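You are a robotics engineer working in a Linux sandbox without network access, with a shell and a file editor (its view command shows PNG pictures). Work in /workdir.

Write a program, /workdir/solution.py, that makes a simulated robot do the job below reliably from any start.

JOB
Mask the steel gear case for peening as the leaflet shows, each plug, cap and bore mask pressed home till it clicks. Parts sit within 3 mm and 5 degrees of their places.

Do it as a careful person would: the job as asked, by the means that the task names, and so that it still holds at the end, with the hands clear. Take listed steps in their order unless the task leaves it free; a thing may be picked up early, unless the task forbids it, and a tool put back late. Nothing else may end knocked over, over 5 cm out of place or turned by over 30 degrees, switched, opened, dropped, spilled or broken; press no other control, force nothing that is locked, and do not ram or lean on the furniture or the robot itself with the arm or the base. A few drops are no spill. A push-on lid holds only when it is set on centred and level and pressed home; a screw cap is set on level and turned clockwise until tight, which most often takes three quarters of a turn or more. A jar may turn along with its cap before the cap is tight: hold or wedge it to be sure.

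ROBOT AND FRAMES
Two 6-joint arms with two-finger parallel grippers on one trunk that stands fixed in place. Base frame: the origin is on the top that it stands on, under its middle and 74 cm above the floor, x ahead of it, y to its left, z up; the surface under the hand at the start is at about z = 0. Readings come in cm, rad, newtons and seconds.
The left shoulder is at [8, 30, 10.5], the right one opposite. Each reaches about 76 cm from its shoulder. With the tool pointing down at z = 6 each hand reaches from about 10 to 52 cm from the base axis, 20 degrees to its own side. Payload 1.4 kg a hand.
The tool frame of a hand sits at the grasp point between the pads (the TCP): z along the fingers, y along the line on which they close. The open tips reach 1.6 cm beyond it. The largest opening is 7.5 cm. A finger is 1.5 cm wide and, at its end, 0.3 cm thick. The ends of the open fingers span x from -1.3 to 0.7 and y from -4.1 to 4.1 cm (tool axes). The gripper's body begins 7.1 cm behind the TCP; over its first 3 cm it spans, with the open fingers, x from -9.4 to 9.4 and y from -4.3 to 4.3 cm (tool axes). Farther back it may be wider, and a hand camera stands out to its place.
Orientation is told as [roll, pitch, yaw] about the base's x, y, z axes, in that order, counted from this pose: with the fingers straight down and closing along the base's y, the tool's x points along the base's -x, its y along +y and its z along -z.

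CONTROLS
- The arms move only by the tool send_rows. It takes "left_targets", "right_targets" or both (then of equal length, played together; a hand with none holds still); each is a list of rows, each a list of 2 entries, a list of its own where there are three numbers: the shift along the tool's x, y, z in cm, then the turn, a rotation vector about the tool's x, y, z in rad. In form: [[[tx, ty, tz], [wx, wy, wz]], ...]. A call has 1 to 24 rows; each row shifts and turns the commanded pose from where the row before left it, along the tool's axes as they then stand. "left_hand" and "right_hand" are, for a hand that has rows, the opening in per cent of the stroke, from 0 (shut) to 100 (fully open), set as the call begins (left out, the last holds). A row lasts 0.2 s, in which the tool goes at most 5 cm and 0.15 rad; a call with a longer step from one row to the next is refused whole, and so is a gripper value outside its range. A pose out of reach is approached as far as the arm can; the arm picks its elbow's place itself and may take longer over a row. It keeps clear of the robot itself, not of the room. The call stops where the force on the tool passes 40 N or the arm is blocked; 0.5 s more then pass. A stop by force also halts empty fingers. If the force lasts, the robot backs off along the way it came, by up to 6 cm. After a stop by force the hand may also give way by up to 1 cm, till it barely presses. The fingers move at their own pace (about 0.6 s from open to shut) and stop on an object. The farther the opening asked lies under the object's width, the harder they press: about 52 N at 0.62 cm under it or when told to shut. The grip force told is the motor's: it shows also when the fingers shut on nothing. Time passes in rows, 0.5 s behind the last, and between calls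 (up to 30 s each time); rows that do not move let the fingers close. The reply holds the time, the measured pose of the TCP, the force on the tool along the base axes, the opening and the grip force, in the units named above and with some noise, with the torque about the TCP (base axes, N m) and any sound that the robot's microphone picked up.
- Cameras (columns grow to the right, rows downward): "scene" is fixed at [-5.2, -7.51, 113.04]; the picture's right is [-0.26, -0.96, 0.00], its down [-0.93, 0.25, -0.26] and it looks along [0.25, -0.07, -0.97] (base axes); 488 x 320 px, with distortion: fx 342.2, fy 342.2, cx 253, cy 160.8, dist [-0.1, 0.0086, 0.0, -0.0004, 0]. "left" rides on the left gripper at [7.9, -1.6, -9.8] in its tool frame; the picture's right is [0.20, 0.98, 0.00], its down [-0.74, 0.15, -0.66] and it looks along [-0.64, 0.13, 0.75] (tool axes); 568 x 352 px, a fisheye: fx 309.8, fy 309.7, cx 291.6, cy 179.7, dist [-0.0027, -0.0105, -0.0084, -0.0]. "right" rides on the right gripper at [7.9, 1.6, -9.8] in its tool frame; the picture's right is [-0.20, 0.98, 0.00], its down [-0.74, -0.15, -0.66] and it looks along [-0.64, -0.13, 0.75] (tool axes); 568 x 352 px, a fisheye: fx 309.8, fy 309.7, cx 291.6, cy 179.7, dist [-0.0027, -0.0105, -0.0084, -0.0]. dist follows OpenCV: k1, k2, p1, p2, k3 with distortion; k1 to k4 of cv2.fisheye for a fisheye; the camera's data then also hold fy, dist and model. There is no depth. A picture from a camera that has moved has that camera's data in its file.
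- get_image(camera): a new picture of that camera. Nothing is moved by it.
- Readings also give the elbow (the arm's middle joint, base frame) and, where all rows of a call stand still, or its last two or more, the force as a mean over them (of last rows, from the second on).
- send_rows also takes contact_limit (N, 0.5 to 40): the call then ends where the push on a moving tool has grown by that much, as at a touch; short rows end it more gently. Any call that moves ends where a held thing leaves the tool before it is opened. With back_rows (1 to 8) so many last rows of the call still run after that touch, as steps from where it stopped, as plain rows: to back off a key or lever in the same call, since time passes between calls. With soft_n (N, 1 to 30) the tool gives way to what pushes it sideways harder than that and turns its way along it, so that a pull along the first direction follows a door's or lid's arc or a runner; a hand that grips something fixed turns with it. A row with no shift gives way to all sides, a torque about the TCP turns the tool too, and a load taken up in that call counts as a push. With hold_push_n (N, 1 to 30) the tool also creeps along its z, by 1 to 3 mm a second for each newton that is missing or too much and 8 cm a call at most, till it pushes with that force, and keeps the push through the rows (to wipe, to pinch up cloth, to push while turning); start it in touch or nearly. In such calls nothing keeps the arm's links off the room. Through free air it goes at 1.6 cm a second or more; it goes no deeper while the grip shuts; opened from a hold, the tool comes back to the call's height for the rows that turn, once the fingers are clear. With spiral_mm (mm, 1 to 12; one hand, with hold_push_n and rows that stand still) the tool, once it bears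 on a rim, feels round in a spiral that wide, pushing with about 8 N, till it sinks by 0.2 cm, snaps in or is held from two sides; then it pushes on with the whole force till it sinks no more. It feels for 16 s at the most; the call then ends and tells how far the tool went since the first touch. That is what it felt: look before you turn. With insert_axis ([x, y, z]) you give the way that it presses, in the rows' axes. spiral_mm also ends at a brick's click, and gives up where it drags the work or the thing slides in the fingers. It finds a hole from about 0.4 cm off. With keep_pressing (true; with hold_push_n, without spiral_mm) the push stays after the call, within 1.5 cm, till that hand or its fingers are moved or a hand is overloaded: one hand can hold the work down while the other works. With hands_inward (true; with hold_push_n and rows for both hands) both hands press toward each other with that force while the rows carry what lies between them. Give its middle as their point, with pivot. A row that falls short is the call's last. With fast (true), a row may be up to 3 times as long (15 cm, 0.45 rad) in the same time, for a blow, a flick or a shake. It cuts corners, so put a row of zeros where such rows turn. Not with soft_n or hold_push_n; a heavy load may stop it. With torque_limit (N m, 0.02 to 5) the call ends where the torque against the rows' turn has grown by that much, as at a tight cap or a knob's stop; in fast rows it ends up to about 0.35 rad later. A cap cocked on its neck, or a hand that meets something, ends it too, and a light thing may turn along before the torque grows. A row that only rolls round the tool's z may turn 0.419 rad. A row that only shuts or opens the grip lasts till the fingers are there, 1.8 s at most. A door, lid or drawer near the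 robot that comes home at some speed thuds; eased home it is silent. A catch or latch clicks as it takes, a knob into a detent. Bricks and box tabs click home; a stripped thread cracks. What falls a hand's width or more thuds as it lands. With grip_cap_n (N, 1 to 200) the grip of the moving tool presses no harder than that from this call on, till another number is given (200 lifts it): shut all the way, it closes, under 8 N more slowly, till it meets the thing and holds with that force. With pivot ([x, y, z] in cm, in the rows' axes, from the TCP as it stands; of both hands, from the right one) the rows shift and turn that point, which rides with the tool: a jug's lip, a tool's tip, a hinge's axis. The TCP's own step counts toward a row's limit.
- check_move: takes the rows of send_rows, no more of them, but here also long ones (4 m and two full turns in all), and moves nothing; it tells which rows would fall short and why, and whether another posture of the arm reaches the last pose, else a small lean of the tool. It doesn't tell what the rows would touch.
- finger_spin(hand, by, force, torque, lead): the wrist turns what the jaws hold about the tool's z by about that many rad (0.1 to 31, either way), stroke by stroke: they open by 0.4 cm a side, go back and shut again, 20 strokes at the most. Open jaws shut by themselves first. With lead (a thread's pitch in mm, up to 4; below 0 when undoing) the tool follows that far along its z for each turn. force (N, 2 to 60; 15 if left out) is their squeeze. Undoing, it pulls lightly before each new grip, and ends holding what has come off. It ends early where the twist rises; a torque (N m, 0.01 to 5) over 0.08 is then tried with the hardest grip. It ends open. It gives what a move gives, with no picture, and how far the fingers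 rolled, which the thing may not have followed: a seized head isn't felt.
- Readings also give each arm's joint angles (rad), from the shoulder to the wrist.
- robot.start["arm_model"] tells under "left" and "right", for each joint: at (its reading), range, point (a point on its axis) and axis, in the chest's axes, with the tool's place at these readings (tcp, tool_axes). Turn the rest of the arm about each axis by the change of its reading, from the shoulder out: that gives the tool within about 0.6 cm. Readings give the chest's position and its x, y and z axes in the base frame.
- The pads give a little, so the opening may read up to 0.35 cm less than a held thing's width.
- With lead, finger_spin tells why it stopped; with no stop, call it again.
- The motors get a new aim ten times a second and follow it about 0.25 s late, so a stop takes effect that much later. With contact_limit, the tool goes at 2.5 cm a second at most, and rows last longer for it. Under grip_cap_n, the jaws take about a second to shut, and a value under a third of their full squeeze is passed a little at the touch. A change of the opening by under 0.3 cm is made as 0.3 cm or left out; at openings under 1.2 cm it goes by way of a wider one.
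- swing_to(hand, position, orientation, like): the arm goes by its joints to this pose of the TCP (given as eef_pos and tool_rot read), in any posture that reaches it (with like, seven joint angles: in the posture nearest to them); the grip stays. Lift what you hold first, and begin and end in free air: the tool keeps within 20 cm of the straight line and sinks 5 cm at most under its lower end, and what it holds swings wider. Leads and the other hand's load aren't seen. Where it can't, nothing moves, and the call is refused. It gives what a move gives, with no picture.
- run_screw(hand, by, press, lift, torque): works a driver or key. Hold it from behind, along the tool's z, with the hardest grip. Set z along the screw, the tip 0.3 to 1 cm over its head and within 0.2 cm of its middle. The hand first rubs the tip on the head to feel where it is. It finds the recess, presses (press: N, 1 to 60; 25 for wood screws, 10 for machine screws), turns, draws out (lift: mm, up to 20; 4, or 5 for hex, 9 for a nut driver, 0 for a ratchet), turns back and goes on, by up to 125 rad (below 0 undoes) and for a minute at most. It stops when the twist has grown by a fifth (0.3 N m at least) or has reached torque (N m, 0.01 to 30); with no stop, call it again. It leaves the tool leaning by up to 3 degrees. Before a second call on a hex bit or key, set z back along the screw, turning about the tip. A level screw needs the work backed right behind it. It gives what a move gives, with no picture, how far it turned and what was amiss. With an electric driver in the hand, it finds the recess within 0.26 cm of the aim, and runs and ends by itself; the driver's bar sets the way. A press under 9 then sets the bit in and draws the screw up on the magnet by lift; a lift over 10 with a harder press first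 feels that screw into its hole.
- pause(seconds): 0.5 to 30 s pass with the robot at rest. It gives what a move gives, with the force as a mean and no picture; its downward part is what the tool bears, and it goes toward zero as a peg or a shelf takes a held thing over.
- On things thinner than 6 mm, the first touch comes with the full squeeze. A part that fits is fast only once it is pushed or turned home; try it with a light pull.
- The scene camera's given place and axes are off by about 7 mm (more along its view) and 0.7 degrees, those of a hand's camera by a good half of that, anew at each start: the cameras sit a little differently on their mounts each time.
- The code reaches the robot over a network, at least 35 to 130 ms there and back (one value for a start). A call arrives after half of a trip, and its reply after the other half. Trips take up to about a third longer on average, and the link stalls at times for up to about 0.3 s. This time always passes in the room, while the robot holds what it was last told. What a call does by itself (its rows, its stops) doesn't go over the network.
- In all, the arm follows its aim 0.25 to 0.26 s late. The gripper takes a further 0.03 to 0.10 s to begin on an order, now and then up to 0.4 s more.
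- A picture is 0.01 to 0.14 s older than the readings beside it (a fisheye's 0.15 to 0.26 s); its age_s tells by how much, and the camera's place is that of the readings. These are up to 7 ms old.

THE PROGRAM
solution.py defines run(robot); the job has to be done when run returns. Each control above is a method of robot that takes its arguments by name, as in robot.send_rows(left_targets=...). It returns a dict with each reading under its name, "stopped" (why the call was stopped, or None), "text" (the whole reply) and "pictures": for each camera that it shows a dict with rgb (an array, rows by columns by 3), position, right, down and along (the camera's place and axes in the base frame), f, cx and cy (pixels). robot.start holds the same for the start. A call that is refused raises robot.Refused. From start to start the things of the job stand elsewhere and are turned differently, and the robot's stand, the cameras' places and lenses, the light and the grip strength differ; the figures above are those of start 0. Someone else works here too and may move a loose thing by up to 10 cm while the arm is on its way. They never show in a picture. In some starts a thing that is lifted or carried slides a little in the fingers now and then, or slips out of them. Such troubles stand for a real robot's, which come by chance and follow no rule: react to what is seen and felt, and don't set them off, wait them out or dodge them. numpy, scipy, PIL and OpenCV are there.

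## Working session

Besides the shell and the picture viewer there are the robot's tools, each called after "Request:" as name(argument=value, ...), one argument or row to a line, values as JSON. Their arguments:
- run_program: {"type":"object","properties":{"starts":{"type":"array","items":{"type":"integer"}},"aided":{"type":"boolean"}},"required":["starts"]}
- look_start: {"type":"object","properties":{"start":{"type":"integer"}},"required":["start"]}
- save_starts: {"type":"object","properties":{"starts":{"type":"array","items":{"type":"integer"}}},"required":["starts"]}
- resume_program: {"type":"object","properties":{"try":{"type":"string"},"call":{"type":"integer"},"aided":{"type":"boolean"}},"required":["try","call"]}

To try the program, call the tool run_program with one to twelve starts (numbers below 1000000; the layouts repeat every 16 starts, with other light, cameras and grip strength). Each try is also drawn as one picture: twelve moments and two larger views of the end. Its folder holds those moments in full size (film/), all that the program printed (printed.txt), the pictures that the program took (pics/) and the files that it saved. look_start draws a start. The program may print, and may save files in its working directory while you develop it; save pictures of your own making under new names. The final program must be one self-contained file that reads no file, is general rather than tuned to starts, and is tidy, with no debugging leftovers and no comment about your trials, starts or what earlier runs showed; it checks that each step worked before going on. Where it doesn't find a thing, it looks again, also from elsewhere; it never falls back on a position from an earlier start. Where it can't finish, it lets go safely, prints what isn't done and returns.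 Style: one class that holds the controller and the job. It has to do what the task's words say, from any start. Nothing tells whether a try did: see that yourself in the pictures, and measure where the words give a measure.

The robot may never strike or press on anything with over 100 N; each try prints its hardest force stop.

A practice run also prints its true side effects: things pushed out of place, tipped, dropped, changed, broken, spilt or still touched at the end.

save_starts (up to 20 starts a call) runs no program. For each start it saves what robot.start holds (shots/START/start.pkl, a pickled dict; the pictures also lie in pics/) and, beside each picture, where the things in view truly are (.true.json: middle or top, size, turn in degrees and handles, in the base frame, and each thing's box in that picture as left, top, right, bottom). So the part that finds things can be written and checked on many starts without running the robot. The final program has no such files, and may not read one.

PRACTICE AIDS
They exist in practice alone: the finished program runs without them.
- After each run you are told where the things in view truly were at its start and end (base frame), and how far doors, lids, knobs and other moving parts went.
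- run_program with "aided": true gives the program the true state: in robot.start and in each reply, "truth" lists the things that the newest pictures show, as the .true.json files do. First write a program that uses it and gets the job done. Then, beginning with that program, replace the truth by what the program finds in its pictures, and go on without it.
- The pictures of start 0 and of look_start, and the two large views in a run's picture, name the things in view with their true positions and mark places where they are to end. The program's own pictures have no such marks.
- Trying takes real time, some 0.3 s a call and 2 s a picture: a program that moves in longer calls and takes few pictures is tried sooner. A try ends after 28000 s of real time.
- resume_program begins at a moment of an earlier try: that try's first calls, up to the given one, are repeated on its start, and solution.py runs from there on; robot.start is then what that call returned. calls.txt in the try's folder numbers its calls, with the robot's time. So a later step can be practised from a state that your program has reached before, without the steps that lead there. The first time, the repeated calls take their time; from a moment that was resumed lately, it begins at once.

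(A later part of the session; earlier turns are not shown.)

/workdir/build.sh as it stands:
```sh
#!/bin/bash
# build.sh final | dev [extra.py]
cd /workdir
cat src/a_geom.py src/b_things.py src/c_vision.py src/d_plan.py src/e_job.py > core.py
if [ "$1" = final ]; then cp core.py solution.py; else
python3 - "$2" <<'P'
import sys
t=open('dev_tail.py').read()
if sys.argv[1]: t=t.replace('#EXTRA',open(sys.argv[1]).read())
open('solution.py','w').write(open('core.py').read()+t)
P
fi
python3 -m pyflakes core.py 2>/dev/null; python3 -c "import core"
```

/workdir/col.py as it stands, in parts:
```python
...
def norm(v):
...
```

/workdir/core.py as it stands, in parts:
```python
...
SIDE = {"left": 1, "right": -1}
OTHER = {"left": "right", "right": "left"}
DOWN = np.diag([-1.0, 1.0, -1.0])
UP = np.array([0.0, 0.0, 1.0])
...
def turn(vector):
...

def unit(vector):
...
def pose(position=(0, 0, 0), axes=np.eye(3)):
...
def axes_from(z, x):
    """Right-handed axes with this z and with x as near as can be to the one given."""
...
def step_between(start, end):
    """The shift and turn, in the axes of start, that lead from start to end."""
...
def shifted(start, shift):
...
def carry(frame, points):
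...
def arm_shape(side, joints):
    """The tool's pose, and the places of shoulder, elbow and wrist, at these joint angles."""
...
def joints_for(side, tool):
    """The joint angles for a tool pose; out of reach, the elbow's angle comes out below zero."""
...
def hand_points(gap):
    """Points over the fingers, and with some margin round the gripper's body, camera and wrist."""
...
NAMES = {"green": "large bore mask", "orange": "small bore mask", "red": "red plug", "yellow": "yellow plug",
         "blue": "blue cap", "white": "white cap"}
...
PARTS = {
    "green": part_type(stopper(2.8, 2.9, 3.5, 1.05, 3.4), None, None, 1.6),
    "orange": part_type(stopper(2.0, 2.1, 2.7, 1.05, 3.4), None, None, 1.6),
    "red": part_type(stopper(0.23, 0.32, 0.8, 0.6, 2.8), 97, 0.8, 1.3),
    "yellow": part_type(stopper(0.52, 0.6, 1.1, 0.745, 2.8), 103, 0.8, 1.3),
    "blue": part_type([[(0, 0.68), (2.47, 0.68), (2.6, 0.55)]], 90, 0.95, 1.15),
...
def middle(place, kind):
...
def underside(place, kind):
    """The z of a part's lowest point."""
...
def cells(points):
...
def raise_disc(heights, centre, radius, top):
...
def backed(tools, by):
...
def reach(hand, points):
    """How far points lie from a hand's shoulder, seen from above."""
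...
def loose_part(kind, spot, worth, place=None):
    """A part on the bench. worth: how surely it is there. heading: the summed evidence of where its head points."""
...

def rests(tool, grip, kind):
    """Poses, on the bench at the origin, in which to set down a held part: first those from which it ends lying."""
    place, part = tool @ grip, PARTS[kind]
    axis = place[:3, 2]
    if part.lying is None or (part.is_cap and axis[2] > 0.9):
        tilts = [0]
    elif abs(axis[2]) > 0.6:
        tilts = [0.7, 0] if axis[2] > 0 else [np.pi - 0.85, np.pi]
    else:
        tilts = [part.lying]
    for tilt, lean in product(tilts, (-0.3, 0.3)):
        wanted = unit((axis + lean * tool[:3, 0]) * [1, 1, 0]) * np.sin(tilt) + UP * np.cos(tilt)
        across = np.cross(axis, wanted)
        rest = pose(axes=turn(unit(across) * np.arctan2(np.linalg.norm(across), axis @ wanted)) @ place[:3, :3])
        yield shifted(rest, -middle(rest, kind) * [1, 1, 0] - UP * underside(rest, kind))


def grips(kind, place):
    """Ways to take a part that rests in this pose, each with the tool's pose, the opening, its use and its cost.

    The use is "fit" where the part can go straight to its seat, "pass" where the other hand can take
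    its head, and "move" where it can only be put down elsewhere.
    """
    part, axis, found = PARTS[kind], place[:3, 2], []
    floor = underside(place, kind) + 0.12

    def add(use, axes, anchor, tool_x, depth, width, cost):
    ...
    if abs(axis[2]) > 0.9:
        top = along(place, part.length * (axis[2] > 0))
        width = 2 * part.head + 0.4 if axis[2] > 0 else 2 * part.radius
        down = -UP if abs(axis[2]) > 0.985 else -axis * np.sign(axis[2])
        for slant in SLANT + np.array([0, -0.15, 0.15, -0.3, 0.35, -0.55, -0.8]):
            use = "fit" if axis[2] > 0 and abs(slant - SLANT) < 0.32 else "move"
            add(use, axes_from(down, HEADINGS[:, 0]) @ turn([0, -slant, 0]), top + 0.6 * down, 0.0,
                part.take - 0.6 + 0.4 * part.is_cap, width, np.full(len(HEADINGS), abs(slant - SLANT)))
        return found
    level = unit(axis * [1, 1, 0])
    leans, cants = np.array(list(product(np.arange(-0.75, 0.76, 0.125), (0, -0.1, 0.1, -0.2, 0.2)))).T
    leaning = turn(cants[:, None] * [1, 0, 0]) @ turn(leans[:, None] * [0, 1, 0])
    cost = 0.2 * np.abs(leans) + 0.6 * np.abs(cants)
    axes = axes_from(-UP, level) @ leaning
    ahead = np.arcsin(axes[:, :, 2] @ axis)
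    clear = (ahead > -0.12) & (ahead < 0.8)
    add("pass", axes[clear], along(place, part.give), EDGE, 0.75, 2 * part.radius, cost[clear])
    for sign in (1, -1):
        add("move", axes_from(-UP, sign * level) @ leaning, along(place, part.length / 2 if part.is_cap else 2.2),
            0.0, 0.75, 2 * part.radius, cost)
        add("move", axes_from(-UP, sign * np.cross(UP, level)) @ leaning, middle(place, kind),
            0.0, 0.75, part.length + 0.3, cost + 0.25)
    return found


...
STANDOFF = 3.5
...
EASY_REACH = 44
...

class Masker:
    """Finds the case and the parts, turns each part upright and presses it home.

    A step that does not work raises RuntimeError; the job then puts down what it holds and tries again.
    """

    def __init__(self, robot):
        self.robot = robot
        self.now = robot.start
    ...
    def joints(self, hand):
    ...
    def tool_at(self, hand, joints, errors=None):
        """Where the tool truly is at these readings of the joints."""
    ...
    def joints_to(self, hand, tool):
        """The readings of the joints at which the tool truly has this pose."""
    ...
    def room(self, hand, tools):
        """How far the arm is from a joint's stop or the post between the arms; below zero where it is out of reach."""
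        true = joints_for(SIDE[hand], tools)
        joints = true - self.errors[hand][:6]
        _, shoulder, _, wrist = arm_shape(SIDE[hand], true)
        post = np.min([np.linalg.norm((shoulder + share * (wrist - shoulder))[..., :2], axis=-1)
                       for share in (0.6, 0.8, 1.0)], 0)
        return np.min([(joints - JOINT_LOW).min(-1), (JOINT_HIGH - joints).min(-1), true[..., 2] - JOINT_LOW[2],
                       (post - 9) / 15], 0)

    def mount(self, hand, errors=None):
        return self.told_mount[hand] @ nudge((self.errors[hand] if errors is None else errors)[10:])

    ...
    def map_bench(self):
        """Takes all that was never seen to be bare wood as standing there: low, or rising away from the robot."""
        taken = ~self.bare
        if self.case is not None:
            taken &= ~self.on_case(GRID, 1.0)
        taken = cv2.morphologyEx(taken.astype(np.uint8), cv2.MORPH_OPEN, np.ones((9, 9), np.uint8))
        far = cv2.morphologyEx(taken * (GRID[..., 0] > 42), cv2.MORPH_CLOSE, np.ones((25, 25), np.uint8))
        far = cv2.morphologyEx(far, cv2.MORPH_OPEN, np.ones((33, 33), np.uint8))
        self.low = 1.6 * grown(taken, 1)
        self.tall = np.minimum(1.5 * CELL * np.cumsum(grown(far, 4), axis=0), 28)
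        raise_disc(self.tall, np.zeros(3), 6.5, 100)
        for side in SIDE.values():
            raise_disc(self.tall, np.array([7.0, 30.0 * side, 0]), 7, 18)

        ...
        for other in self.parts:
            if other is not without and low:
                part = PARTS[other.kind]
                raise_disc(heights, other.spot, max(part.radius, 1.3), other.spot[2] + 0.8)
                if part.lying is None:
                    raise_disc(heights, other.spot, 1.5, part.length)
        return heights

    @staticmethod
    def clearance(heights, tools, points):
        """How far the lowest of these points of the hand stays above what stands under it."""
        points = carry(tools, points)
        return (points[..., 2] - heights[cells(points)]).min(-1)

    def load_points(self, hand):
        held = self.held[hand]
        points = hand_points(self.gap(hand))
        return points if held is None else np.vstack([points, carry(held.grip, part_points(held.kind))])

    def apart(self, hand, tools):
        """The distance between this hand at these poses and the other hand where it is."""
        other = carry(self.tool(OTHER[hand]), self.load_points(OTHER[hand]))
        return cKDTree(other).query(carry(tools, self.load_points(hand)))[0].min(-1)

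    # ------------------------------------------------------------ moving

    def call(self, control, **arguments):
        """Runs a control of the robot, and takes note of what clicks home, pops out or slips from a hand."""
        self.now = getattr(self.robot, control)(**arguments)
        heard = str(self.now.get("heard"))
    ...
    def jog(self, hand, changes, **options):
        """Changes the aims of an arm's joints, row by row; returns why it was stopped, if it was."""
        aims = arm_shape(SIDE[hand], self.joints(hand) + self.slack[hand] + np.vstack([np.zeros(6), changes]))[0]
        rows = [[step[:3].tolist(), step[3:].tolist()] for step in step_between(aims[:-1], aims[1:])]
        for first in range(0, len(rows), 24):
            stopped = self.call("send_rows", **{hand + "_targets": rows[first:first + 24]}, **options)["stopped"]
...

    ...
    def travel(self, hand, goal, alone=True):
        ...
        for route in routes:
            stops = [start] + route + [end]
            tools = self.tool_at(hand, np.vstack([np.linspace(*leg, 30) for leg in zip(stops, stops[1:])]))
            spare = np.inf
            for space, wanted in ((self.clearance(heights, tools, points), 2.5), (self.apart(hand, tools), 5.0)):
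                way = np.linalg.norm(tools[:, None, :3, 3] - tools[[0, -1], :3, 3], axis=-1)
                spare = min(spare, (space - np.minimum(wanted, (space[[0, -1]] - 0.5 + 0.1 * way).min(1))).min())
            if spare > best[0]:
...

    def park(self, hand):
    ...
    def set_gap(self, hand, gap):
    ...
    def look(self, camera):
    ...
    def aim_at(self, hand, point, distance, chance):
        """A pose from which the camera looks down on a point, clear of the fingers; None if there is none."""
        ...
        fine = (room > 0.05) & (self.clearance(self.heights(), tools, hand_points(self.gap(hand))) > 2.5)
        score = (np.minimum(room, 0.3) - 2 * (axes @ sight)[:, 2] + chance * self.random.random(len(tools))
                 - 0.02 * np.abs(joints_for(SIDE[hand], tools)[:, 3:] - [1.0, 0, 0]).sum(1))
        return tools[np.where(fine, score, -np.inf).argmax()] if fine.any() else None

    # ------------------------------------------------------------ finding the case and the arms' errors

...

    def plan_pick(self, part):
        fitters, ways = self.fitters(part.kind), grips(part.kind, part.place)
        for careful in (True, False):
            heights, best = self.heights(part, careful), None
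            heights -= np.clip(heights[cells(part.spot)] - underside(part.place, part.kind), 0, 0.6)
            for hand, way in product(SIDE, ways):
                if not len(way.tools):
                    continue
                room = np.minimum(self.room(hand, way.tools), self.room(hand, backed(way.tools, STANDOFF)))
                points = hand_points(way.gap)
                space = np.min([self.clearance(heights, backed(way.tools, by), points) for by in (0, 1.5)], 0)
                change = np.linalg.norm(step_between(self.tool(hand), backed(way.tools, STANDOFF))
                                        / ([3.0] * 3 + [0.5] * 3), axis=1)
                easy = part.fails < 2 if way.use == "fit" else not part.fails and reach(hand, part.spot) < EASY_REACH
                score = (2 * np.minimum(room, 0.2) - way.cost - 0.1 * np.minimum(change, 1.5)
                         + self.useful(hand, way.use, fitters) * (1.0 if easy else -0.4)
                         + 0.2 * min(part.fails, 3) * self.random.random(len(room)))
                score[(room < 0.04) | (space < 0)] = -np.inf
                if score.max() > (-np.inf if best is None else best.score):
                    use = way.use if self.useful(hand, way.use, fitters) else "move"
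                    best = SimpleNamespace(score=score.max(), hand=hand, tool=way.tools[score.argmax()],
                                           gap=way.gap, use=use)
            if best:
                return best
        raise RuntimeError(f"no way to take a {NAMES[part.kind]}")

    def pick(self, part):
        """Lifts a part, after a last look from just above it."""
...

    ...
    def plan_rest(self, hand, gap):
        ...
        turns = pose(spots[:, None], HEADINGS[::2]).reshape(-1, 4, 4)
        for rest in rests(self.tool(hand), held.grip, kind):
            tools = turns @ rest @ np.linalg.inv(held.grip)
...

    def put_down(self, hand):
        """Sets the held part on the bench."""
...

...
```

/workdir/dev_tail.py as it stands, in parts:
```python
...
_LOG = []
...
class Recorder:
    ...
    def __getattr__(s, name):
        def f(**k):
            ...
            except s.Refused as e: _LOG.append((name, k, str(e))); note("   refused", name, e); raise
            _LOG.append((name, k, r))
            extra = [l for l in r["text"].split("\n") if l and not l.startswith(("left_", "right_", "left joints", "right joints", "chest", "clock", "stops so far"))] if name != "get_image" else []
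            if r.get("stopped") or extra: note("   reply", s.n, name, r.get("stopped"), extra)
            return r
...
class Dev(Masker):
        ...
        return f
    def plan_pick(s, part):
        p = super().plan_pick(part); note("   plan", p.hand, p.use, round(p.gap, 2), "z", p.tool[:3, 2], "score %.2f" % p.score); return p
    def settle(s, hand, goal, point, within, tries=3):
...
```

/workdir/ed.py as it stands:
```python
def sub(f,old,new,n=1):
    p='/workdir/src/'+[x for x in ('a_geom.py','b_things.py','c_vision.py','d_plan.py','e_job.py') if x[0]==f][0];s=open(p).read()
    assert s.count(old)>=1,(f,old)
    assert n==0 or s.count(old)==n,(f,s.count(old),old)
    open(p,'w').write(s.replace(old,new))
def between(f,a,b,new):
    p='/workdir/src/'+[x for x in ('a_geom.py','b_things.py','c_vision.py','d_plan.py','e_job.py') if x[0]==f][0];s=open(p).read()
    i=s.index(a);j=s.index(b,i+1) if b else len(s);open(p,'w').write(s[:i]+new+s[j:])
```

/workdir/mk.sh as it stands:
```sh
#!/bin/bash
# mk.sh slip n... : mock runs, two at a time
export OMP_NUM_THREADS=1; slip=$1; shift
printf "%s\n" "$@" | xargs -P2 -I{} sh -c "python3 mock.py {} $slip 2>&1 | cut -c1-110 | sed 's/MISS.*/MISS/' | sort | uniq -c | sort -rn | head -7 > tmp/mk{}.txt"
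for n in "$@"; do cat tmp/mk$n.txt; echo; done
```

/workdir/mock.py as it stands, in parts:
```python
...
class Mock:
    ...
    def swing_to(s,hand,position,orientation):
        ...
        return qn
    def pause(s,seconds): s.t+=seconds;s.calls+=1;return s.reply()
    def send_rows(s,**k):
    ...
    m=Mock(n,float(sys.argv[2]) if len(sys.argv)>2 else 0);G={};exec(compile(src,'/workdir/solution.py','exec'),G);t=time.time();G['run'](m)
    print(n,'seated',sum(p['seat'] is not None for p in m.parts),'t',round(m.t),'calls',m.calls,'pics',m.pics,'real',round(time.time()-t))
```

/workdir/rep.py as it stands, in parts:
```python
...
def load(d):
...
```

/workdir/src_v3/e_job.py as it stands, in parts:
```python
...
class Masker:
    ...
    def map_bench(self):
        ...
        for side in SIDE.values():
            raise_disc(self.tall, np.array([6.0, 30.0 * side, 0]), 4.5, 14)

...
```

```bash
cd /workdir && python3 - <<'P'
from ed import *
sub('e','raise_disc(self.tall, np.array([7.0, 30.0 * side, 0]), 7, 18)','raise_disc(self.tall, np.array([6.0, 30.0 * side, 0]), 4.5, 14)')
sub('e','raise_disc(self.tall, np.zeros(3), 6.5, 100)','raise_disc(self.tall, np.zeros(3), 4.8, 100)')
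sub('e','(post - 9) / 15','(post - 6.5) / 20')
sub('e','''    def mount(self, hand''','''    @staticmethod
    def from_body(hand, tools):
        """How far the hand at these poses stays from the axes of its shoulder and of the post."""
        points = carry(tools, hand_points(3)[-50:])
        return np.minimum(reach(hand, points), 2 + np.linalg.norm(points[..., :2], axis=-1)).min(-1)

    def allowed(self, hand, tool):
        """Whether the robot, which keeps clear of its own body, lets a hand take this pose."""
        if self.from_body(hand, tool) > 12:
            return True
        way = arm_shape(SIDE[hand], np.linspace(self.joints(hand), self.joints_to(hand, tool), 4))[0]
        return "no clear posture" not in self.robot.check_move(**{hand + "_targets": rows_through(way)})["text"]

    def mount(self, hand''')
sub('e','''        rows = [[step[:3].tolist(), step[3:].tolist()] for step in step_between(aims[:-1], aims[1:])]
''','''        rows = rows_through(aims)
''')
sub('e','''class Masker:''','''def rows_through(tools):
    return [[step[:3].tolist(), step[3:].tolist()] for step in step_between(tools[:-1], tools[1:])]


def ranked(scores, most=40):
    """The indices of the best scores, best first, without those that are ruled out."""
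    return [index for index in np.argsort(-scores)[:most] if scores[index] > -np.inf]


class Masker:''')
sub('e','''        score = (np.minimum(room, 0.3) - 2 * (axes @ sight)[:, 2] + chance * self.random.random(len(tools))
                 - 0.02 * np.abs(joints_for(SIDE[hand], tools)[:, 3:] - [1.0, 0, 0]).sum(1))
        return tools[np.where(fine, score, -np.inf).argmax()] if fine.any() else None
''','''        score = (np.minimum(room, 0.3) - 2 * (axes @ sight)[:, 2] + chance * self.random.random(len(tools))
                 - 0.02 * np.abs(joints_for(SIDE[hand], tools)[:, 3:] - [1.0, 0, 0]).sum(1)
                 + 0.05 * np.minimum(self.from_body(hand, tools), 10))
        return next((tool for tool in tools[ranked(np.where(fine, score, -np.inf))] if self.allowed(hand, tool)), None)
''')
between('e','    def plan_pick(','    def pick(','''    def plan_pick(self, part):
        """The best grip for a part that is free, in reach and allowed; one that leads to its seat, if there is one."""
        fitters, ways = self.fitters(part.kind), [way for way in grips(part.kind, part.place) if len(way.tools)]
        for careful in (True, False):
            heights, plans, scores = self.heights(part, careful), [], []
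            heights -= np.clip(heights[cells(part.spot)] - underside(part.place, part.kind), 0, 0.6)
            for hand, way in product(SIDE, ways):
                above, useful = backed(way.tools, STANDOFF), self.useful(hand, way.use, fitters)
                room = np.minimum(self.room(hand, way.tools), self.room(hand, above))
                points = hand_points(way.gap)
                space = np.min([self.clearance(heights, backed(way.tools, by), points) for by in (0, 1.5)], 0)
                change = np.linalg.norm(step_between(self.tool(hand), above) / ([3.0] * 3 + [0.5] * 3), axis=1)
                easy = part.fails < 2 if way.use == "fit" else not part.fails and reach(hand, part.spot) < EASY_REACH
                score = (2 * np.minimum(room, 0.2) - way.cost - 0.1 * np.minimum(change, 1.5)
                         + 0.1 * np.minimum(self.from_body(hand, way.tools), 8) + useful * (1.0 if easy else -0.4)
                         + 0.2 * min(part.fails, 3) * self.random.random(len(room)))
                scores.append(np.where((room > 0.04) & (space >= 0), score, -np.inf))
                plans += [SimpleNamespace(hand=hand, tool=tool, gap=way.gap, use=way.use if useful else "move")
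                          for tool in way.tools]
            for index in ranked(np.concatenate(scores), 150):
                plan = plans[index]
                if all(self.allowed(plan.hand, backed(plan.tool, by)) for by in (-0.3, STANDOFF)):
                    return plan
        raise RuntimeError(f"no way to take a {NAMES[part.kind]}")

''')
between('d','def rests(','def grips(','''def rests(grip, kind):
    """Poses, on the bench at the origin, in which to set down a held part: the most useful ones first."""
    place, part = pose(axes=DOWN) @ grip, PARTS[kind]
    axis = place[:3, 2]
    if part.lying is None or (part.is_cap and axis[2] > 0.9):
        tilts = [0]
    else:
        tilts = [part.lying, 0.7, np.pi - 0.85, 0, np.pi]
    for tilt in tilts:
        wanted = unit(axis * [1, 1, 0] + [1e-6, 0, 0]) * np.sin(tilt) + UP * np.cos(tilt)
        across = np.cross(axis, wanted)
        rest = pose(axes=turn(unit(across) * np.arctan2(np.linalg.norm(across), axis @ wanted)) @ place[:3, :3])
        yield shifted(rest, -middle(rest, kind) * [1, 1, 0] - UP * underside(rest, kind))


''')
between('e','        for rest in rests(','    def put_down(','''        for rest in rests(held.grip, kind):
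            tools = turns @ rest @ np.linalg.inv(held.grip)
            room = np.minimum(self.room(hand, tools), self.room(hand, shifted(tools, UP * STANDOFF)))
            fine = (room > 0.04) & (self.from_body(hand, tools) > 9)
            fine[fine] = self.clearance(heights, backed(tools[fine], 0.4), hand_points(gap)) > 0
            if not fine.any():
                continue
            places, onward = turns[fine], np.full(fine.sum(), -1.0)
            for picker, way in product(SIDE, grips(kind, rest)):
                if self.useful(picker, way.use, fitters) and len(way.tools):
                    far = reach(picker, places[:, :3, 3])
                    easy = np.minimum(EASY_REACH - 3 - far, far - 19) / 10
                    for tool in backed(way.tools[way.cost <= way.cost.min()][::6], STANDOFF):
                        onward = np.maximum(onward, np.minimum(self.room(picker, places @ tool), easy))
            score = (np.minimum(room[fine], 0.15) + np.minimum(onward, 0.3)
                     + 0.04 * np.minimum(free[cells(places[:, :3, 3])], 6)
                     + 0.1 * max(held.tries - 1, 0) * self.random.random(len(places)))
            return tools[fine][score.argmax()]
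        raise RuntimeError(f"no free spot for a {NAMES[kind]}")

''')
sub('e','''            stops = [start] + route + [end]
            tools = self.tool_at(hand, np.vstack([np.linspace(*leg, 30) for leg in zip(stops, stops[1:])]))
            spare = np.inf
''','''            stops = [start] + route + [end]
            path = np.vstack([np.linspace(*leg, 30) for leg in zip(stops, stops[1:])])
            if np.abs(joints_for(SIDE[hand], arm_shape(SIDE[hand], path)[0]) - path).max() > 0.01:
                continue  # The wrist would pass over the shoulder.
            tools, spare = self.tool_at(hand, path), np.inf
''')
s=open('/workdir/mock.py').read()
s=s.replace("    def pause(","    def check_move(s,**k): return dict(text='every row is in reach')\n    def pause(")
open('/workdir/mock.py','w').write(s)
s=open('/workdir/dev_tail.py').read()
s=s.replace('''            _LOG.append((name, k, r))
''','''            _LOG.append((name, k, r))
            if name == "check_move": return r
''')
open('/workdir/dev_tail.py','w').write(s)
P
./build.sh dev; ./mk.sh 0 0 3 6 10 11 4; python3 - <<'P'
import json,glob,numpy as np
S=set()
for k in range(16):
    T={}
    for f in glob.glob(f'/workdir/shots/{k}/pics/*.true.json'):
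        d=json.load(open(f));d=d['things'] if isinstance(d,dict) else d
        for t in d:
            if 'mask' in t['name'] and 'holder' not in t['name']: T[tuple(t['centre'])]=t
    near=[(t['name'].split()[0],c,t.get('yaw',t.get('turn'))) for c,t in T.items() if min(np.hypot(c[0]-6,abs(c[1])-30),np.hypot(c[0],c[1]))<14]
    print(k,len(T),near)
print(t)
P
```

```text
      3   File "/workdir/solution.py", line 1907, in f
      3     try: return base(s, *a, **k)
      3                 ~~~~^^^^^^^^^^^^
      1 AttributeError: 'types.SimpleNamespace' object has no attribute 'score'
      1 1, in run
      1 0 seated 0 t 58 calls 75 pics 22 real 7
      1   File "/workdir/solution.py", line 1873, in plan_pick

      3   File "/workdir/solution.py", line 1907, in f
      3     try: return base(s, *a, **k)
      3                 ~~~~^^^^^^^^^^^^
      1 AttributeError: 'types.SimpleNamespace' object has no attribute 'score'
      1 3 seated 0 t 56 calls 74 pics 22 real 7
      1 1, in run
      1   File "/workdir/solution.py", line 1873, in plan_pick

      3   File "/workdir/solution.py", line 1907, in f
      3     try: return base(s, *a, **k)
      3                 ~~~~^^^^^^^^^^^^
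      1 AttributeError: 'types.SimpleNamespace' object has no attribute 'score'
      1 6 seated 0 t 54 calls 73 pics 22 real 6
      1 1, in run
      1   File "/workdir/solution.py", line 1873, in plan_pick

      3   File "/workdir/solution.py", line 1907, in f
      3     try: return base(s, *a, **k)
      3                 ~~~~^^^^^^^^^^^^
      1 AttributeError: 'types.SimpleNamespace' object has no attribute 'score'
      1 10 seated 0 t 54 calls 73 pics 22 real 6
      1 1, in run
      1   File "/workdir/solution.py", line 1873, in plan_pick

      3   File "/workdir/solution.py", line 1907, in f
      3     try: return base(s, *a, **k)
      3                 ~~~~^^^^^^^^^^^^
      1 AttributeError: 'types.SimpleNamespace' object has no attribute 'score'
      1 11 seated 0 t 53 calls 72 pics 22 real 7
      1 1, in run
      1   File "/workdir/solution.py", line 1873, in plan_pick

      3   File "/workdir/solution.py", line 1907, in f
      3     try: return base(s, *a, **k)
      3                 ~~~~^^^^^^^^^^^^
      1 AttributeError: 'types.SimpleNamespace' object has no attribute 'score'
      1 4 seated 0 t 58 calls 75 pics 22 real 6
      1 1, in run
      1   File "/workdir/solution.py", line 1873, in plan_pick

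0 16 [('blue', (17.9, -29.1, 0.7), 133.0)]
1 16 [('red', (7.9, 9.8, 0.7), -12.0), ('red', (10.9, -41.9, 0.7), -175.0), ('red', (16.4, -34.6, 0.7), -34.0)]
2 16 [('red', (15.8, -27.7, 0.7), -83.0), ('yellow', (11.1, -4.2, 1.0), 71.0)]
3 16 []
4 16 [('yellow', (16.6, 28.2, 1.0), 62.0)]
5 16 [('red', (10.4, 7.6, 0.7), -175.0)]
6 14 [('yellow', (8.1, -0.3, 1.0), -45.0), ('white', (15.4, -31.8, 0.9), -15.0)]
7 16 [('red', (18.2, -29.6, 0.7), 25.0), ('red', (9.4, -4.2, 0.7), 164.0)]
8 16 [('yellow', (15.9, -30.1, 1.0), 113.0)]
9 16 [('red', (15.3, -27.4, 0.7), -120.0)]
10 16 [('small', (7.7, -9.5, 1.7), -92.0), ('yellow', (14.2, -23.4, 1.0), -79.0)]
11 16 [('yellow', (12.4, 5.7, 1.0), -102.0)]
12 15 [('small', (17.0, -24.2, 1.7), -15.0)]
13 16 [('yellow', (14.0, -34.2, 1.0), -87.0)]
14 16 []
15 16 [('yellow', (8.0, 4.6, 1.0), 136.0), ('yellow', (15.6, -34.1, 1.0), -141.0)]
{'name': 'white masking cap', 'centre': [42.6, -56.7, 0.9], 'size': [1.6, 1.6, 1.8], 'yaw': -103.0, 'tilt': 0, 'foot_top_z': [0.0, 1.8]}
```

```bash
cd /workdir && sed -i 's/, "score %.2f" % p.score)/)/' dev_tail.py && ./build.sh dev && ./mk.sh 0 0 3 6 10 11 4; cat > x4.py <<'P'
CASES=[('blue',17.9,-29.1,133),('red',7.9,9.8,-12),('red',10.9,-41.9,-175),('red',16.4,-34.6,-34),('red',15.8,-27.7,-83),('yellow',11.1,-4.2,71),('yellow',16.6,28.2,62),('red',10.4,7.6,-175),('yellow',8.1,-.3,-45),('white',15.4,-31.8,None),('red',9.4,-4.2,164),('yellow',15.9,-30.1,113),('red',15.3,-27.4,-120),('orange',7.7,-9.5,None),('yellow',14.2,-23.4,-79),('yellow',12.4,5.7,-102),('orange',17,-24.2,None),('yellow',14,-34.2,-87),('yellow',8,4.6,136),('yellow',15.6,-34.1,-141)]
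def run_probe(s):
    s.bare[:] = True; s.case = pose([32.5, -25, 0]); s.map_bench()
    for h in SIDE: s.park(h); s.set_gap(h, 3.0)
    for kind, x, y, yaw in CASES:
        out = []
        for a in ([0] if yaw is None else [yaw, yaw + 90]):
            P = pose(axes=turn(UP * np.radians(a)) @ turn([0, 0 if yaw is None else PARTS[kind].lying, 0]))
            P = shifted(P, ([x, y, 0] - middle(P, kind)) * [1, 1, 0] - UP * underside(P, kind))
            n = s.robot.n
            try: p = Masker.plan_pick(s, loose_part(kind, middle(P, kind), 1, P)); out.append(f"{p.hand} {p.use} asks {s.robot.n - n} lean {np.arccos(-p.tool[2,2]):.2f}")
            except RuntimeError as e: out.append(f"NONE asks {s.robot.n - n}")
        print(kind, x, y, out, [s.aim_at(h, middle(P, kind), 19, 0) is not None for h in SIDE])
Dev.run = run_probe
P
./build.sh dev x4.py
```

```text
      1 The case is masked.
      1 COLLISION right 772 [13.9 -5.9  1.5] -0.28
      1 COLLISION right 702 [48.7 -6.2  1.9] 0.33
      1 COLLISION right 701 [48.7 -6.2  1.9] 0.24
      1 COLLISION right 700 [48.7 -6.2  4. ] 2.25
      1 COLLISION right 389 [15.7 -6.   1.3] -0.27
      1 COLLISION right 388 [15.7 -6.   1.3] -0.27

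      1 The case is masked.
      1 3 seated 18 t 1330 calls 1106 pics 159 real 28

      1 The case is masked.
      1 6 seated 18 t 1294 calls 1080 pics 155 real 30

      1 The case is masked.
      1 10 seated 18 t 1128 calls 938 pics 148 real 27

      1 The case is masked.
      1 11 seated 18 t 1163 calls 947 pics 147 real 27

      1 The case is masked.
      1 4 seated 18 t 1195 calls 999 pics 151 real 28
```

Request:
run_program(
  starts=[0],
)

```text
start 0: the program ran to its end; ended at 18 s after 140 calls; force stops 0; side effects: none; picture: runs/015_start0/film.png
truly, at the start (base frame, cm): large bore mask middle [20.2, 15.2, 1.7], turned 52.0 degrees; small bore mask middle [19.4, -69.8, 1.7], turned 122.0 degrees; red masking plug middle [29.0, 7.9, 0.7], turned -28.0 degrees; red masking plug middle [16.4, -19.9, 0.7], turned -170.0 degrees; red masking plug middle [14.8, -11.4, 0.7], turned 108.0 degrees; red masking plug middle [34.7, -70.1, 0.7], turned -59.0 degrees; red masking plug middle [29.1, -68.5, 0.7], turned 136.0 degrees; red masking plug middle [6.7, -47.2, 0.7], turned -110.0 degrees; yellow masking plug middle [42.0, 9.7, 1.0], turned 150.0 degrees; yellow masking plug middle [48.5, -5.5, 1.0], turned -69.0 degrees; yellow masking plug middle [49.6, -62.6, 1.0], turned 26.0 degrees; yellow masking plug middle [46.0, -55.3, 1.0], turned -66.0 degrees; blue masking cap middle [37.5, -1.1, 2.3], turned 14.0 degrees; blue masking cap middle [39.4, 15.1, 0.7], turned 53.0 degrees; blue masking cap middle [25.7, -60.0, 0.7], turned -14.0 degrees; blue masking cap middle [17.9, -29.1, 0.7], turned 133.0 degrees
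truly, at the end (base frame, cm): large bore mask middle [20.2, 15.2, 1.7], turned 52.0 degrees; small bore mask middle [19.4, -69.8, 1.7], turned 122.0 degrees; red masking plug middle [29.0, 7.9, 0.7], turned -28.0 degrees; red masking plug middle [16.4, -19.9, 0.7], turned -170.0 degrees; red masking plug middle [14.8, -11.4, 0.7], turned 108.0 degrees; red masking plug middle [34.7, -70.1, 0.7], turned -59.0 degrees; red masking plug middle [29.1, -68.5, 0.7], turned 136.0 degrees; red masking plug middle [6.7, -47.2, 0.7], turned -110.0 degrees; yellow masking plug middle [42.0, 9.7, 1.0], turned 150.0 degrees; yellow masking plug middle [48.5, -5.5, 1.0], turned -69.0 degrees; yellow masking plug middle [49.6, -62.6, 1.0], turned 26.0 degrees; yellow masking plug middle [46.0, -55.3, 1.0], turned -66.0 degrees; blue masking cap middle [37.5, -1.1, 2.3], turned 14.0 degrees; blue masking cap middle [39.4, 15.1, 0.7], turned 53.0 degrees; blue masking cap middle [25.7, -60.0, 0.7], turned -14.0 degrees; blue masking cap middle [17.9, -29.1, 0.7], turned 133.0 degrees
blue 17.9 -29.1 ['right move asks 2 lean 0.20', 'right move asks 2 lean 0.39'] [True, True]
red 7.9 9.8 ['left pass asks 2 lean 0.00', 'right move asks 2 lean 0.00'] [True, True]
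red 10.9 -41.9 ['right move asks 4 lean 0.00', 'right move asks 2 lean 0.50'] [False, True]
red 16.4 -34.6 ['right move asks 2 lean 0.38', 'right move asks 2 lean 0.20'] [True, True]
red 15.8 -27.7 ['right move asks 3 lean 0.10', 'left move asks 0 lean 0.63'] [True, True]
yellow 11.1 -4.2 ['left pass asks 2 lean 0.10', 'left pass asks 2 lean 0.39'] [True, True]
yellow 16.6 28.2 ['left pass asks 2 lean 0.20', 'left pass asks 2 lean 0.50'] [True, True]
red 10.4 7.6 ['left pass asks 2 lean 0.38', 'left move asks 2 lean 0.00'] [True, True]
yellow 8.1 -0.3 ['NONE asks 0', 'NONE asks 0'] [True, True]
white 15.4 -31.8 ['right move asks 51 lean 0.33'] [True, True]
red 9.4 -4.2 ['left pass asks 2 lean 0.38', 'right move asks 2 lean 0.00'] [True, True]
yellow 15.9 -30.1 ['right move asks 2 lean 0.24', 'left move asks 0 lean 0.63'] [True, True]
red 15.3 -27.4 ['NONE asks 0', 'NONE asks 0'] [True, True]
orange 7.7 -9.5 ['right fit asks 2 lean 0.22'] [True, True]
yellow 14.2 -23.4 ['left move asks 0 lean 0.38', 'left move asks 0 lean 0.38'] [True, True]
yellow 12.4 5.7 ['right move asks 2 lean 0.00', 'left pass asks 2 lean 0.20'] [True, True]
orange 17 -24.2 ['right fit asks 2 lean 0.22'] [True, True]
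yellow 14 -34.2 ['right move asks 2 lean 0.20', 'right move asks 2 lean 0.20'] [True, True]
yellow 8 4.6 ['left pass asks 2 lean 0.20', 'left pass asks 2 lean 0.50'] [True, True]
yellow 15.6 -34.1 ['right move asks 3 lean 0.20', 'right move asks 2 lean 0.63'] [True, True]
```

```bash
cd /workdir && cat > hard.py <<'P'
from rep import *
m=load('012_start0');m.errors={h:np.zeros(16) for h in SIDE};m.bare[:]=True;m.case=pose([32.5,-25,0]);m.map_bench();H=m.heights()
for kind,x,y,yaw in [('yellow',8.1,-.3,-45),('yellow',8.1,-.3,45),('red',15.3,-27.4,-120),('red',15.3,-27.4,-30),('white',15.4,-31.8,0)]:
  for hand in SIDE:
    out=[]
    for cm in (0.21,0.41,0.61):
      g=np.array(list(product(np.radians(np.arange(0,360,15)),np.arange(-.75,.76,.125),np.arange(-.6,.61,.1))));g=g[abs(g[:,2])<cm]
      ax=turn(g[:,:1]*UP+UP*np.radians(yaw))@DOWN@turn(g[:,2:]*[1,0,0])@turn(g[:,1:2]*[0,1,0])
      T=pose([x,y,0.9]-ax@[0,0,0.75],ax)
      room=np.minimum(m.room(hand,T),m.room(hand,backed(T,3.5)));sp=m.clearance(H,shifted(T,UP*1.0),hand_points(3));fb=m.from_body(hand,T)
      ok=(room>.04)&(sp>0)
      out.append((int(ok.sum()),sorted(set(np.degrees(g[ok&(fb>6),0]).round().astype(int).tolist()))))
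    print(kind,x,y,yaw,hand,out)
P
python3 hard.py | cut -c1-330
```

```text
yellow 8.1 -0.3 -45 left [(12, [240, 300, 315, 330]), (88, [0, 15, 75, 90, 240, 270, 285, 300, 315, 330, 345]), (186, [0, 15, 30, 75, 90, 240, 255, 270, 285, 300, 315, 330, 345])]
yellow 8.1 -0.3 -45 right [(13, [120, 135, 150, 210]), (93, [0, 15, 75, 90, 105, 120, 135, 150, 165, 180, 210]), (194, [0, 15, 60, 75, 90, 105, 120, 135, 150, 165, 180, 195, 210])]
yellow 8.1 -0.3 45 left [(12, [150, 210, 225, 240]), (88, [0, 150, 180, 195, 210, 225, 240, 255, 270, 285, 345]), (186, [0, 150, 165, 180, 195, 210, 225, 240, 255, 270, 285, 300, 345])]
yellow 8.1 -0.3 45 right [(13, [30, 45, 60, 120]), (93, [0, 15, 30, 45, 60, 75, 90, 120, 270, 285, 345]), (194, [0, 15, 30, 45, 60, 75, 90, 105, 120, 270, 285, 330, 345])]
red 15.3 -27.4 -120 left [(26, [15, 30, 45, 60, 75, 330]), (41, [15, 30, 45, 60, 75, 90, 330]), (74, [15, 30, 45, 60, 75, 90, 105, 120, 150, 285, 300, 330])]
red 15.3 -27.4 -120 right [(200, [30, 45, 60, 210, 225, 240]), (419, [0, 15, 30, 45, 60, 75, 90, 180, 195, 210, 225, 240, 255, 270]), (669, [0, 15, 30, 45, 60, 75, 90, 105, 165, 180, 195, 210, 225, 240, 255, 270, 285, 345])]
red 15.3 -27.4 -30 left [(26, [240, 285, 300, 315, 330, 345]), (41, [0, 240, 285, 300, 315, 330, 345]), (74, [0, 15, 30, 60, 195, 210, 240, 285, 300, 315, 330, 345])]
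red 15.3 -27.4 -30 right [(200, [120, 135, 150, 300, 315, 330]), (419, [0, 90, 105, 120, 135, 150, 165, 180, 270, 285, 300, 315, 330, 345]), (669, [0, 15, 75, 90, 105, 120, 135, 150, 165, 180, 195, 255, 270, 285, 300, 315, 330, 345])]
white 15.4 -31.8 0 left [(3, [255, 270, 285]), (4, [255, 270, 285]), (6, [255, 270, 285, 300])]
white 15.4 -31.8 0 right [(187, [60, 75, 90, 240, 255, 270, 285]), (418, [45, 60, 75, 90, 105, 120, 225, 240, 255, 270, 285, 300]), (661, [30, 45, 60, 75, 90, 105, 120, 135, 210, 225, 240, 255, 270, 285, 300, 315])]
```

```bash
cd /workdir && python3 - <<'P'
from ed import *
between('d','''        add("move", axes_from(-UP, sign * np.cross(UP, level))''','''    return found


def taker''','''        for angle in np.radians([20, 35, 70, 90, 110, 145, 160]):
            across = part.length * np.sin(angle) + 2 * part.head * abs(np.cos(angle)) + 0.3
            add("move", axes_from(-UP, sign * turn(UP * angle) @ level) @ leaning, middle(place, kind),
                0.0, 0.75, across, cost + 0.25 + 0.3 * abs(np.sin(2 * angle)))
''')
sub('d','(0, -0.1, 0.1, -0.2, 0.2)','(0, -0.1, 0.1, -0.2, 0.2, -0.3, 0.3)')
P
./build.sh dev x4.py; cat > hard2.py <<'P'
from rep import *
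import time
m=load('012_start0');m.errors={h:np.zeros(16) for h in SIDE};m.bare[:]=True;m.case=pose([32.5,-25,0]);m.map_bench();m.allowed=lambda h,t:m.from_body(h,t)>5.5
for kind,x,y in [('yellow',8.1,-.3),('red',15.3,-27.4),('yellow',14,-34.2),('blue',15.4,-31.8),('red',7.9,9.8),('red',49.6,-70),('yellow',53,-62)]:
    out=[];t=time.time()
    for a in range(0,360,30):
        P = pose(axes=turn(UP * np.radians(a)) @ turn([0, PARTS[kind].lying, 0]));P = shifted(P, ([x, y, 0] - middle(P, kind)) * [1, 1, 0] - UP * underside(P, kind))
        try: p=m.plan_pick(loose_part(kind, middle(P, kind), 1, P));out.append(p.hand[0]+p.use[0]+'%.1f'%p.gap)
        except RuntimeError: out.append('NONE')
    print(kind,x,y,' '.join(out),round((time.time()-t)/12,2))
P
OMP_NUM_THREADS=1 python3 hard2.py; grep -n -B12 "^\[70[3-9]\|^\[71[0-5]" tmp/m0/notes.txt | grep -v settle | cut -c1-150 | head -24
```

```text
yellow 8.1 -0.3 lm3.1 lm3.5 lp3.1 lp3.1 lp2.7 rm3.5 rm4.0 lm3.5 rm3.1 rm3.1 rm3.1 rm3.5 0.16
red 15.3 -27.4 lm4.0 lm4.2 lm3.8 rm2.5 rm2.5 lm3.8 lm4.0 lm4.2 lm3.8 rm2.5 rm2.5 lm3.8 0.12
yellow 14 -34.2 rm4.0 rm3.1 rm3.1 rm3.1 rm4.3 rm4.0 rm4.0 rm2.7 rm3.1 rm3.1 rm4.3 rm4.0 0.16
blue 15.4 -31.8 NONE NONE rm2.3 rm2.3 rm3.8 rm4.1 NONE NONE rm2.3 rm2.3 rm3.8 rm4.1 0.16
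red 7.9 9.8 lp2.5 lm2.5 lm2.5 lp2.5 lp2.5 lp2.5 lp2.5 lp2.5 lp2.5 rm2.5 lm2.5 lp2.5 0.13
red 49.6 -70 rm4.2 rm2.5 rm4.0 rm4.2 rm3.3 rm3.3 rm4.2 rm4.0 rm4.0 rm4.2 rm3.3 rm3.3 0.13
yellow 53 -62 rm3.1 rm3.1 rm3.1 rm3.1 rm3.1 rm3.1 rm3.1 rm3.1 rm3.1 rm4.0 rm3.1 rm3.1 0.16
```

```bash
cd /workdir && cat > x5.py <<'P'
_shut = Dev.shut
def shut(s, hand, kind, place, use):
    if s.held[OTHER[hand]]: s.look(OTHER[hand])
    _shut(s, hand, kind, place, use)
Dev.shut = shut
P
./build.sh dev x5.py && ./mk.sh 0.03 0 15
```

```text
     29 Trouble: no blue cap in sight.
      1 Trouble: the yellow plug slipped out of the right hand.
      1 Trouble: the blue cap slipped out of the right hand.
      1 Trouble: no blue cap where one seemed to be.
      1 Not fitted: blue cap, white cap, white cap.
      1 COLLISION right 716 [48.7 -6.2  1.9] 0.34
      1 COLLISION right 715 [48.7 -6.2  1.9] 0.25

     26 Trouble: no red plug in sight.
      3 Trouble: the red plug slipped out of the right hand.
      2 Trouble: no red plug where one seemed to be.
      1 Not fitted: red plug, yellow plug, yellow plug, yellow plug, yellow plug, blue cap, blue cap, blue cap, blue c
      1 15 seated 7 t 1304 calls 1506 pics 387 real 59
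```

```bash
cd /workdir && sed -i "s/    print(n,'seated'/    print('LOOSE',[(p['kind'],middle(p['P'],p['kind']).round(0).tolist()) for p in m.parts if p['seat'] is None][:4],file=open('loose.txt','w'))\n    print(n,'seated'/" mock.py && ./mk.sh 0.03 0 15 >/dev/null; for n in 0 15; do cat tmp/m$n/loose.txt; grep -n -A4 "slipped" tmp/m$n/notes.txt | grep "!!\|examine" | cut -c1-120; grep -n -B2 "where one seemed" tmp/m$n/notes.txt | cut -c1-150; done
```

```text
LOOSE [('blue', [39.0, -37.0, 3.0]), ('white', [13.0, 4.0, 1.0]), ('white', [24.0, 42.0, 1.0])]
473:!! the yellow plug slipped out of the right hand
476-[747 t=832 real=24] examine ('yellow', array([19.25, 12.27,  0.8 ]))
631:!! the blue cap slipped out of the right hand
634-[969 t=1066 real=29] examine ('blue', array([ 25.67, -60.02,   0.68]))
681-[1040 t=1143 real=31] fetch blue
682-[1040 t=1143 real=31] examine ('blue', array([ 38.73, -36.74,   0.8 ]))
683:!! no blue cap where one seemed to be
LOOSE [('red', [35.0, -17.0, 2.0]), ('yellow', [44.0, 7.0, 1.0]), ('yellow', [8.0, 5.0, 1.0]), ('yellow', [19.0, -14.0, 1.0])]
98:!! the red plug slipped out of the right hand
101-[174 t=184 real=9] examine ('red', array([43.44, -5.07,  0.8 ]))
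217:!! the red plug slipped out of the right hand
220-[362 t=380 real=14] examine ('red', array([ 45.42, -22.44,   0.8 ]))
365:!! the red plug slipped out of the right hand
368-[581 t=624 real=20] examine ('red', array([ 37.2 , -19.04,   0.8 ]))
369-!! no red plug where one seemed to be
367-[581 t=624 real=20] fetch red
368-[581 t=624 real=20] examine ('red', array([ 37.2 , -19.04,   0.8 ]))
369:!! no red plug where one seemed to be
--
466-case [ 32.49 -21.99   0.  ] [('blue', [45.0, 1.0], 1.0), ('blue', [19.0, 5.0], 1.0), ('blue', [22.0, -43.0], 0.99), ('blue', [24.0, -57.0], 1.0), 
467-[1080 t=981 real=35] examine ('red', array([ 39.67, -21.72,   0.8 ]))
468:!! no red plug where one seemed to be
```

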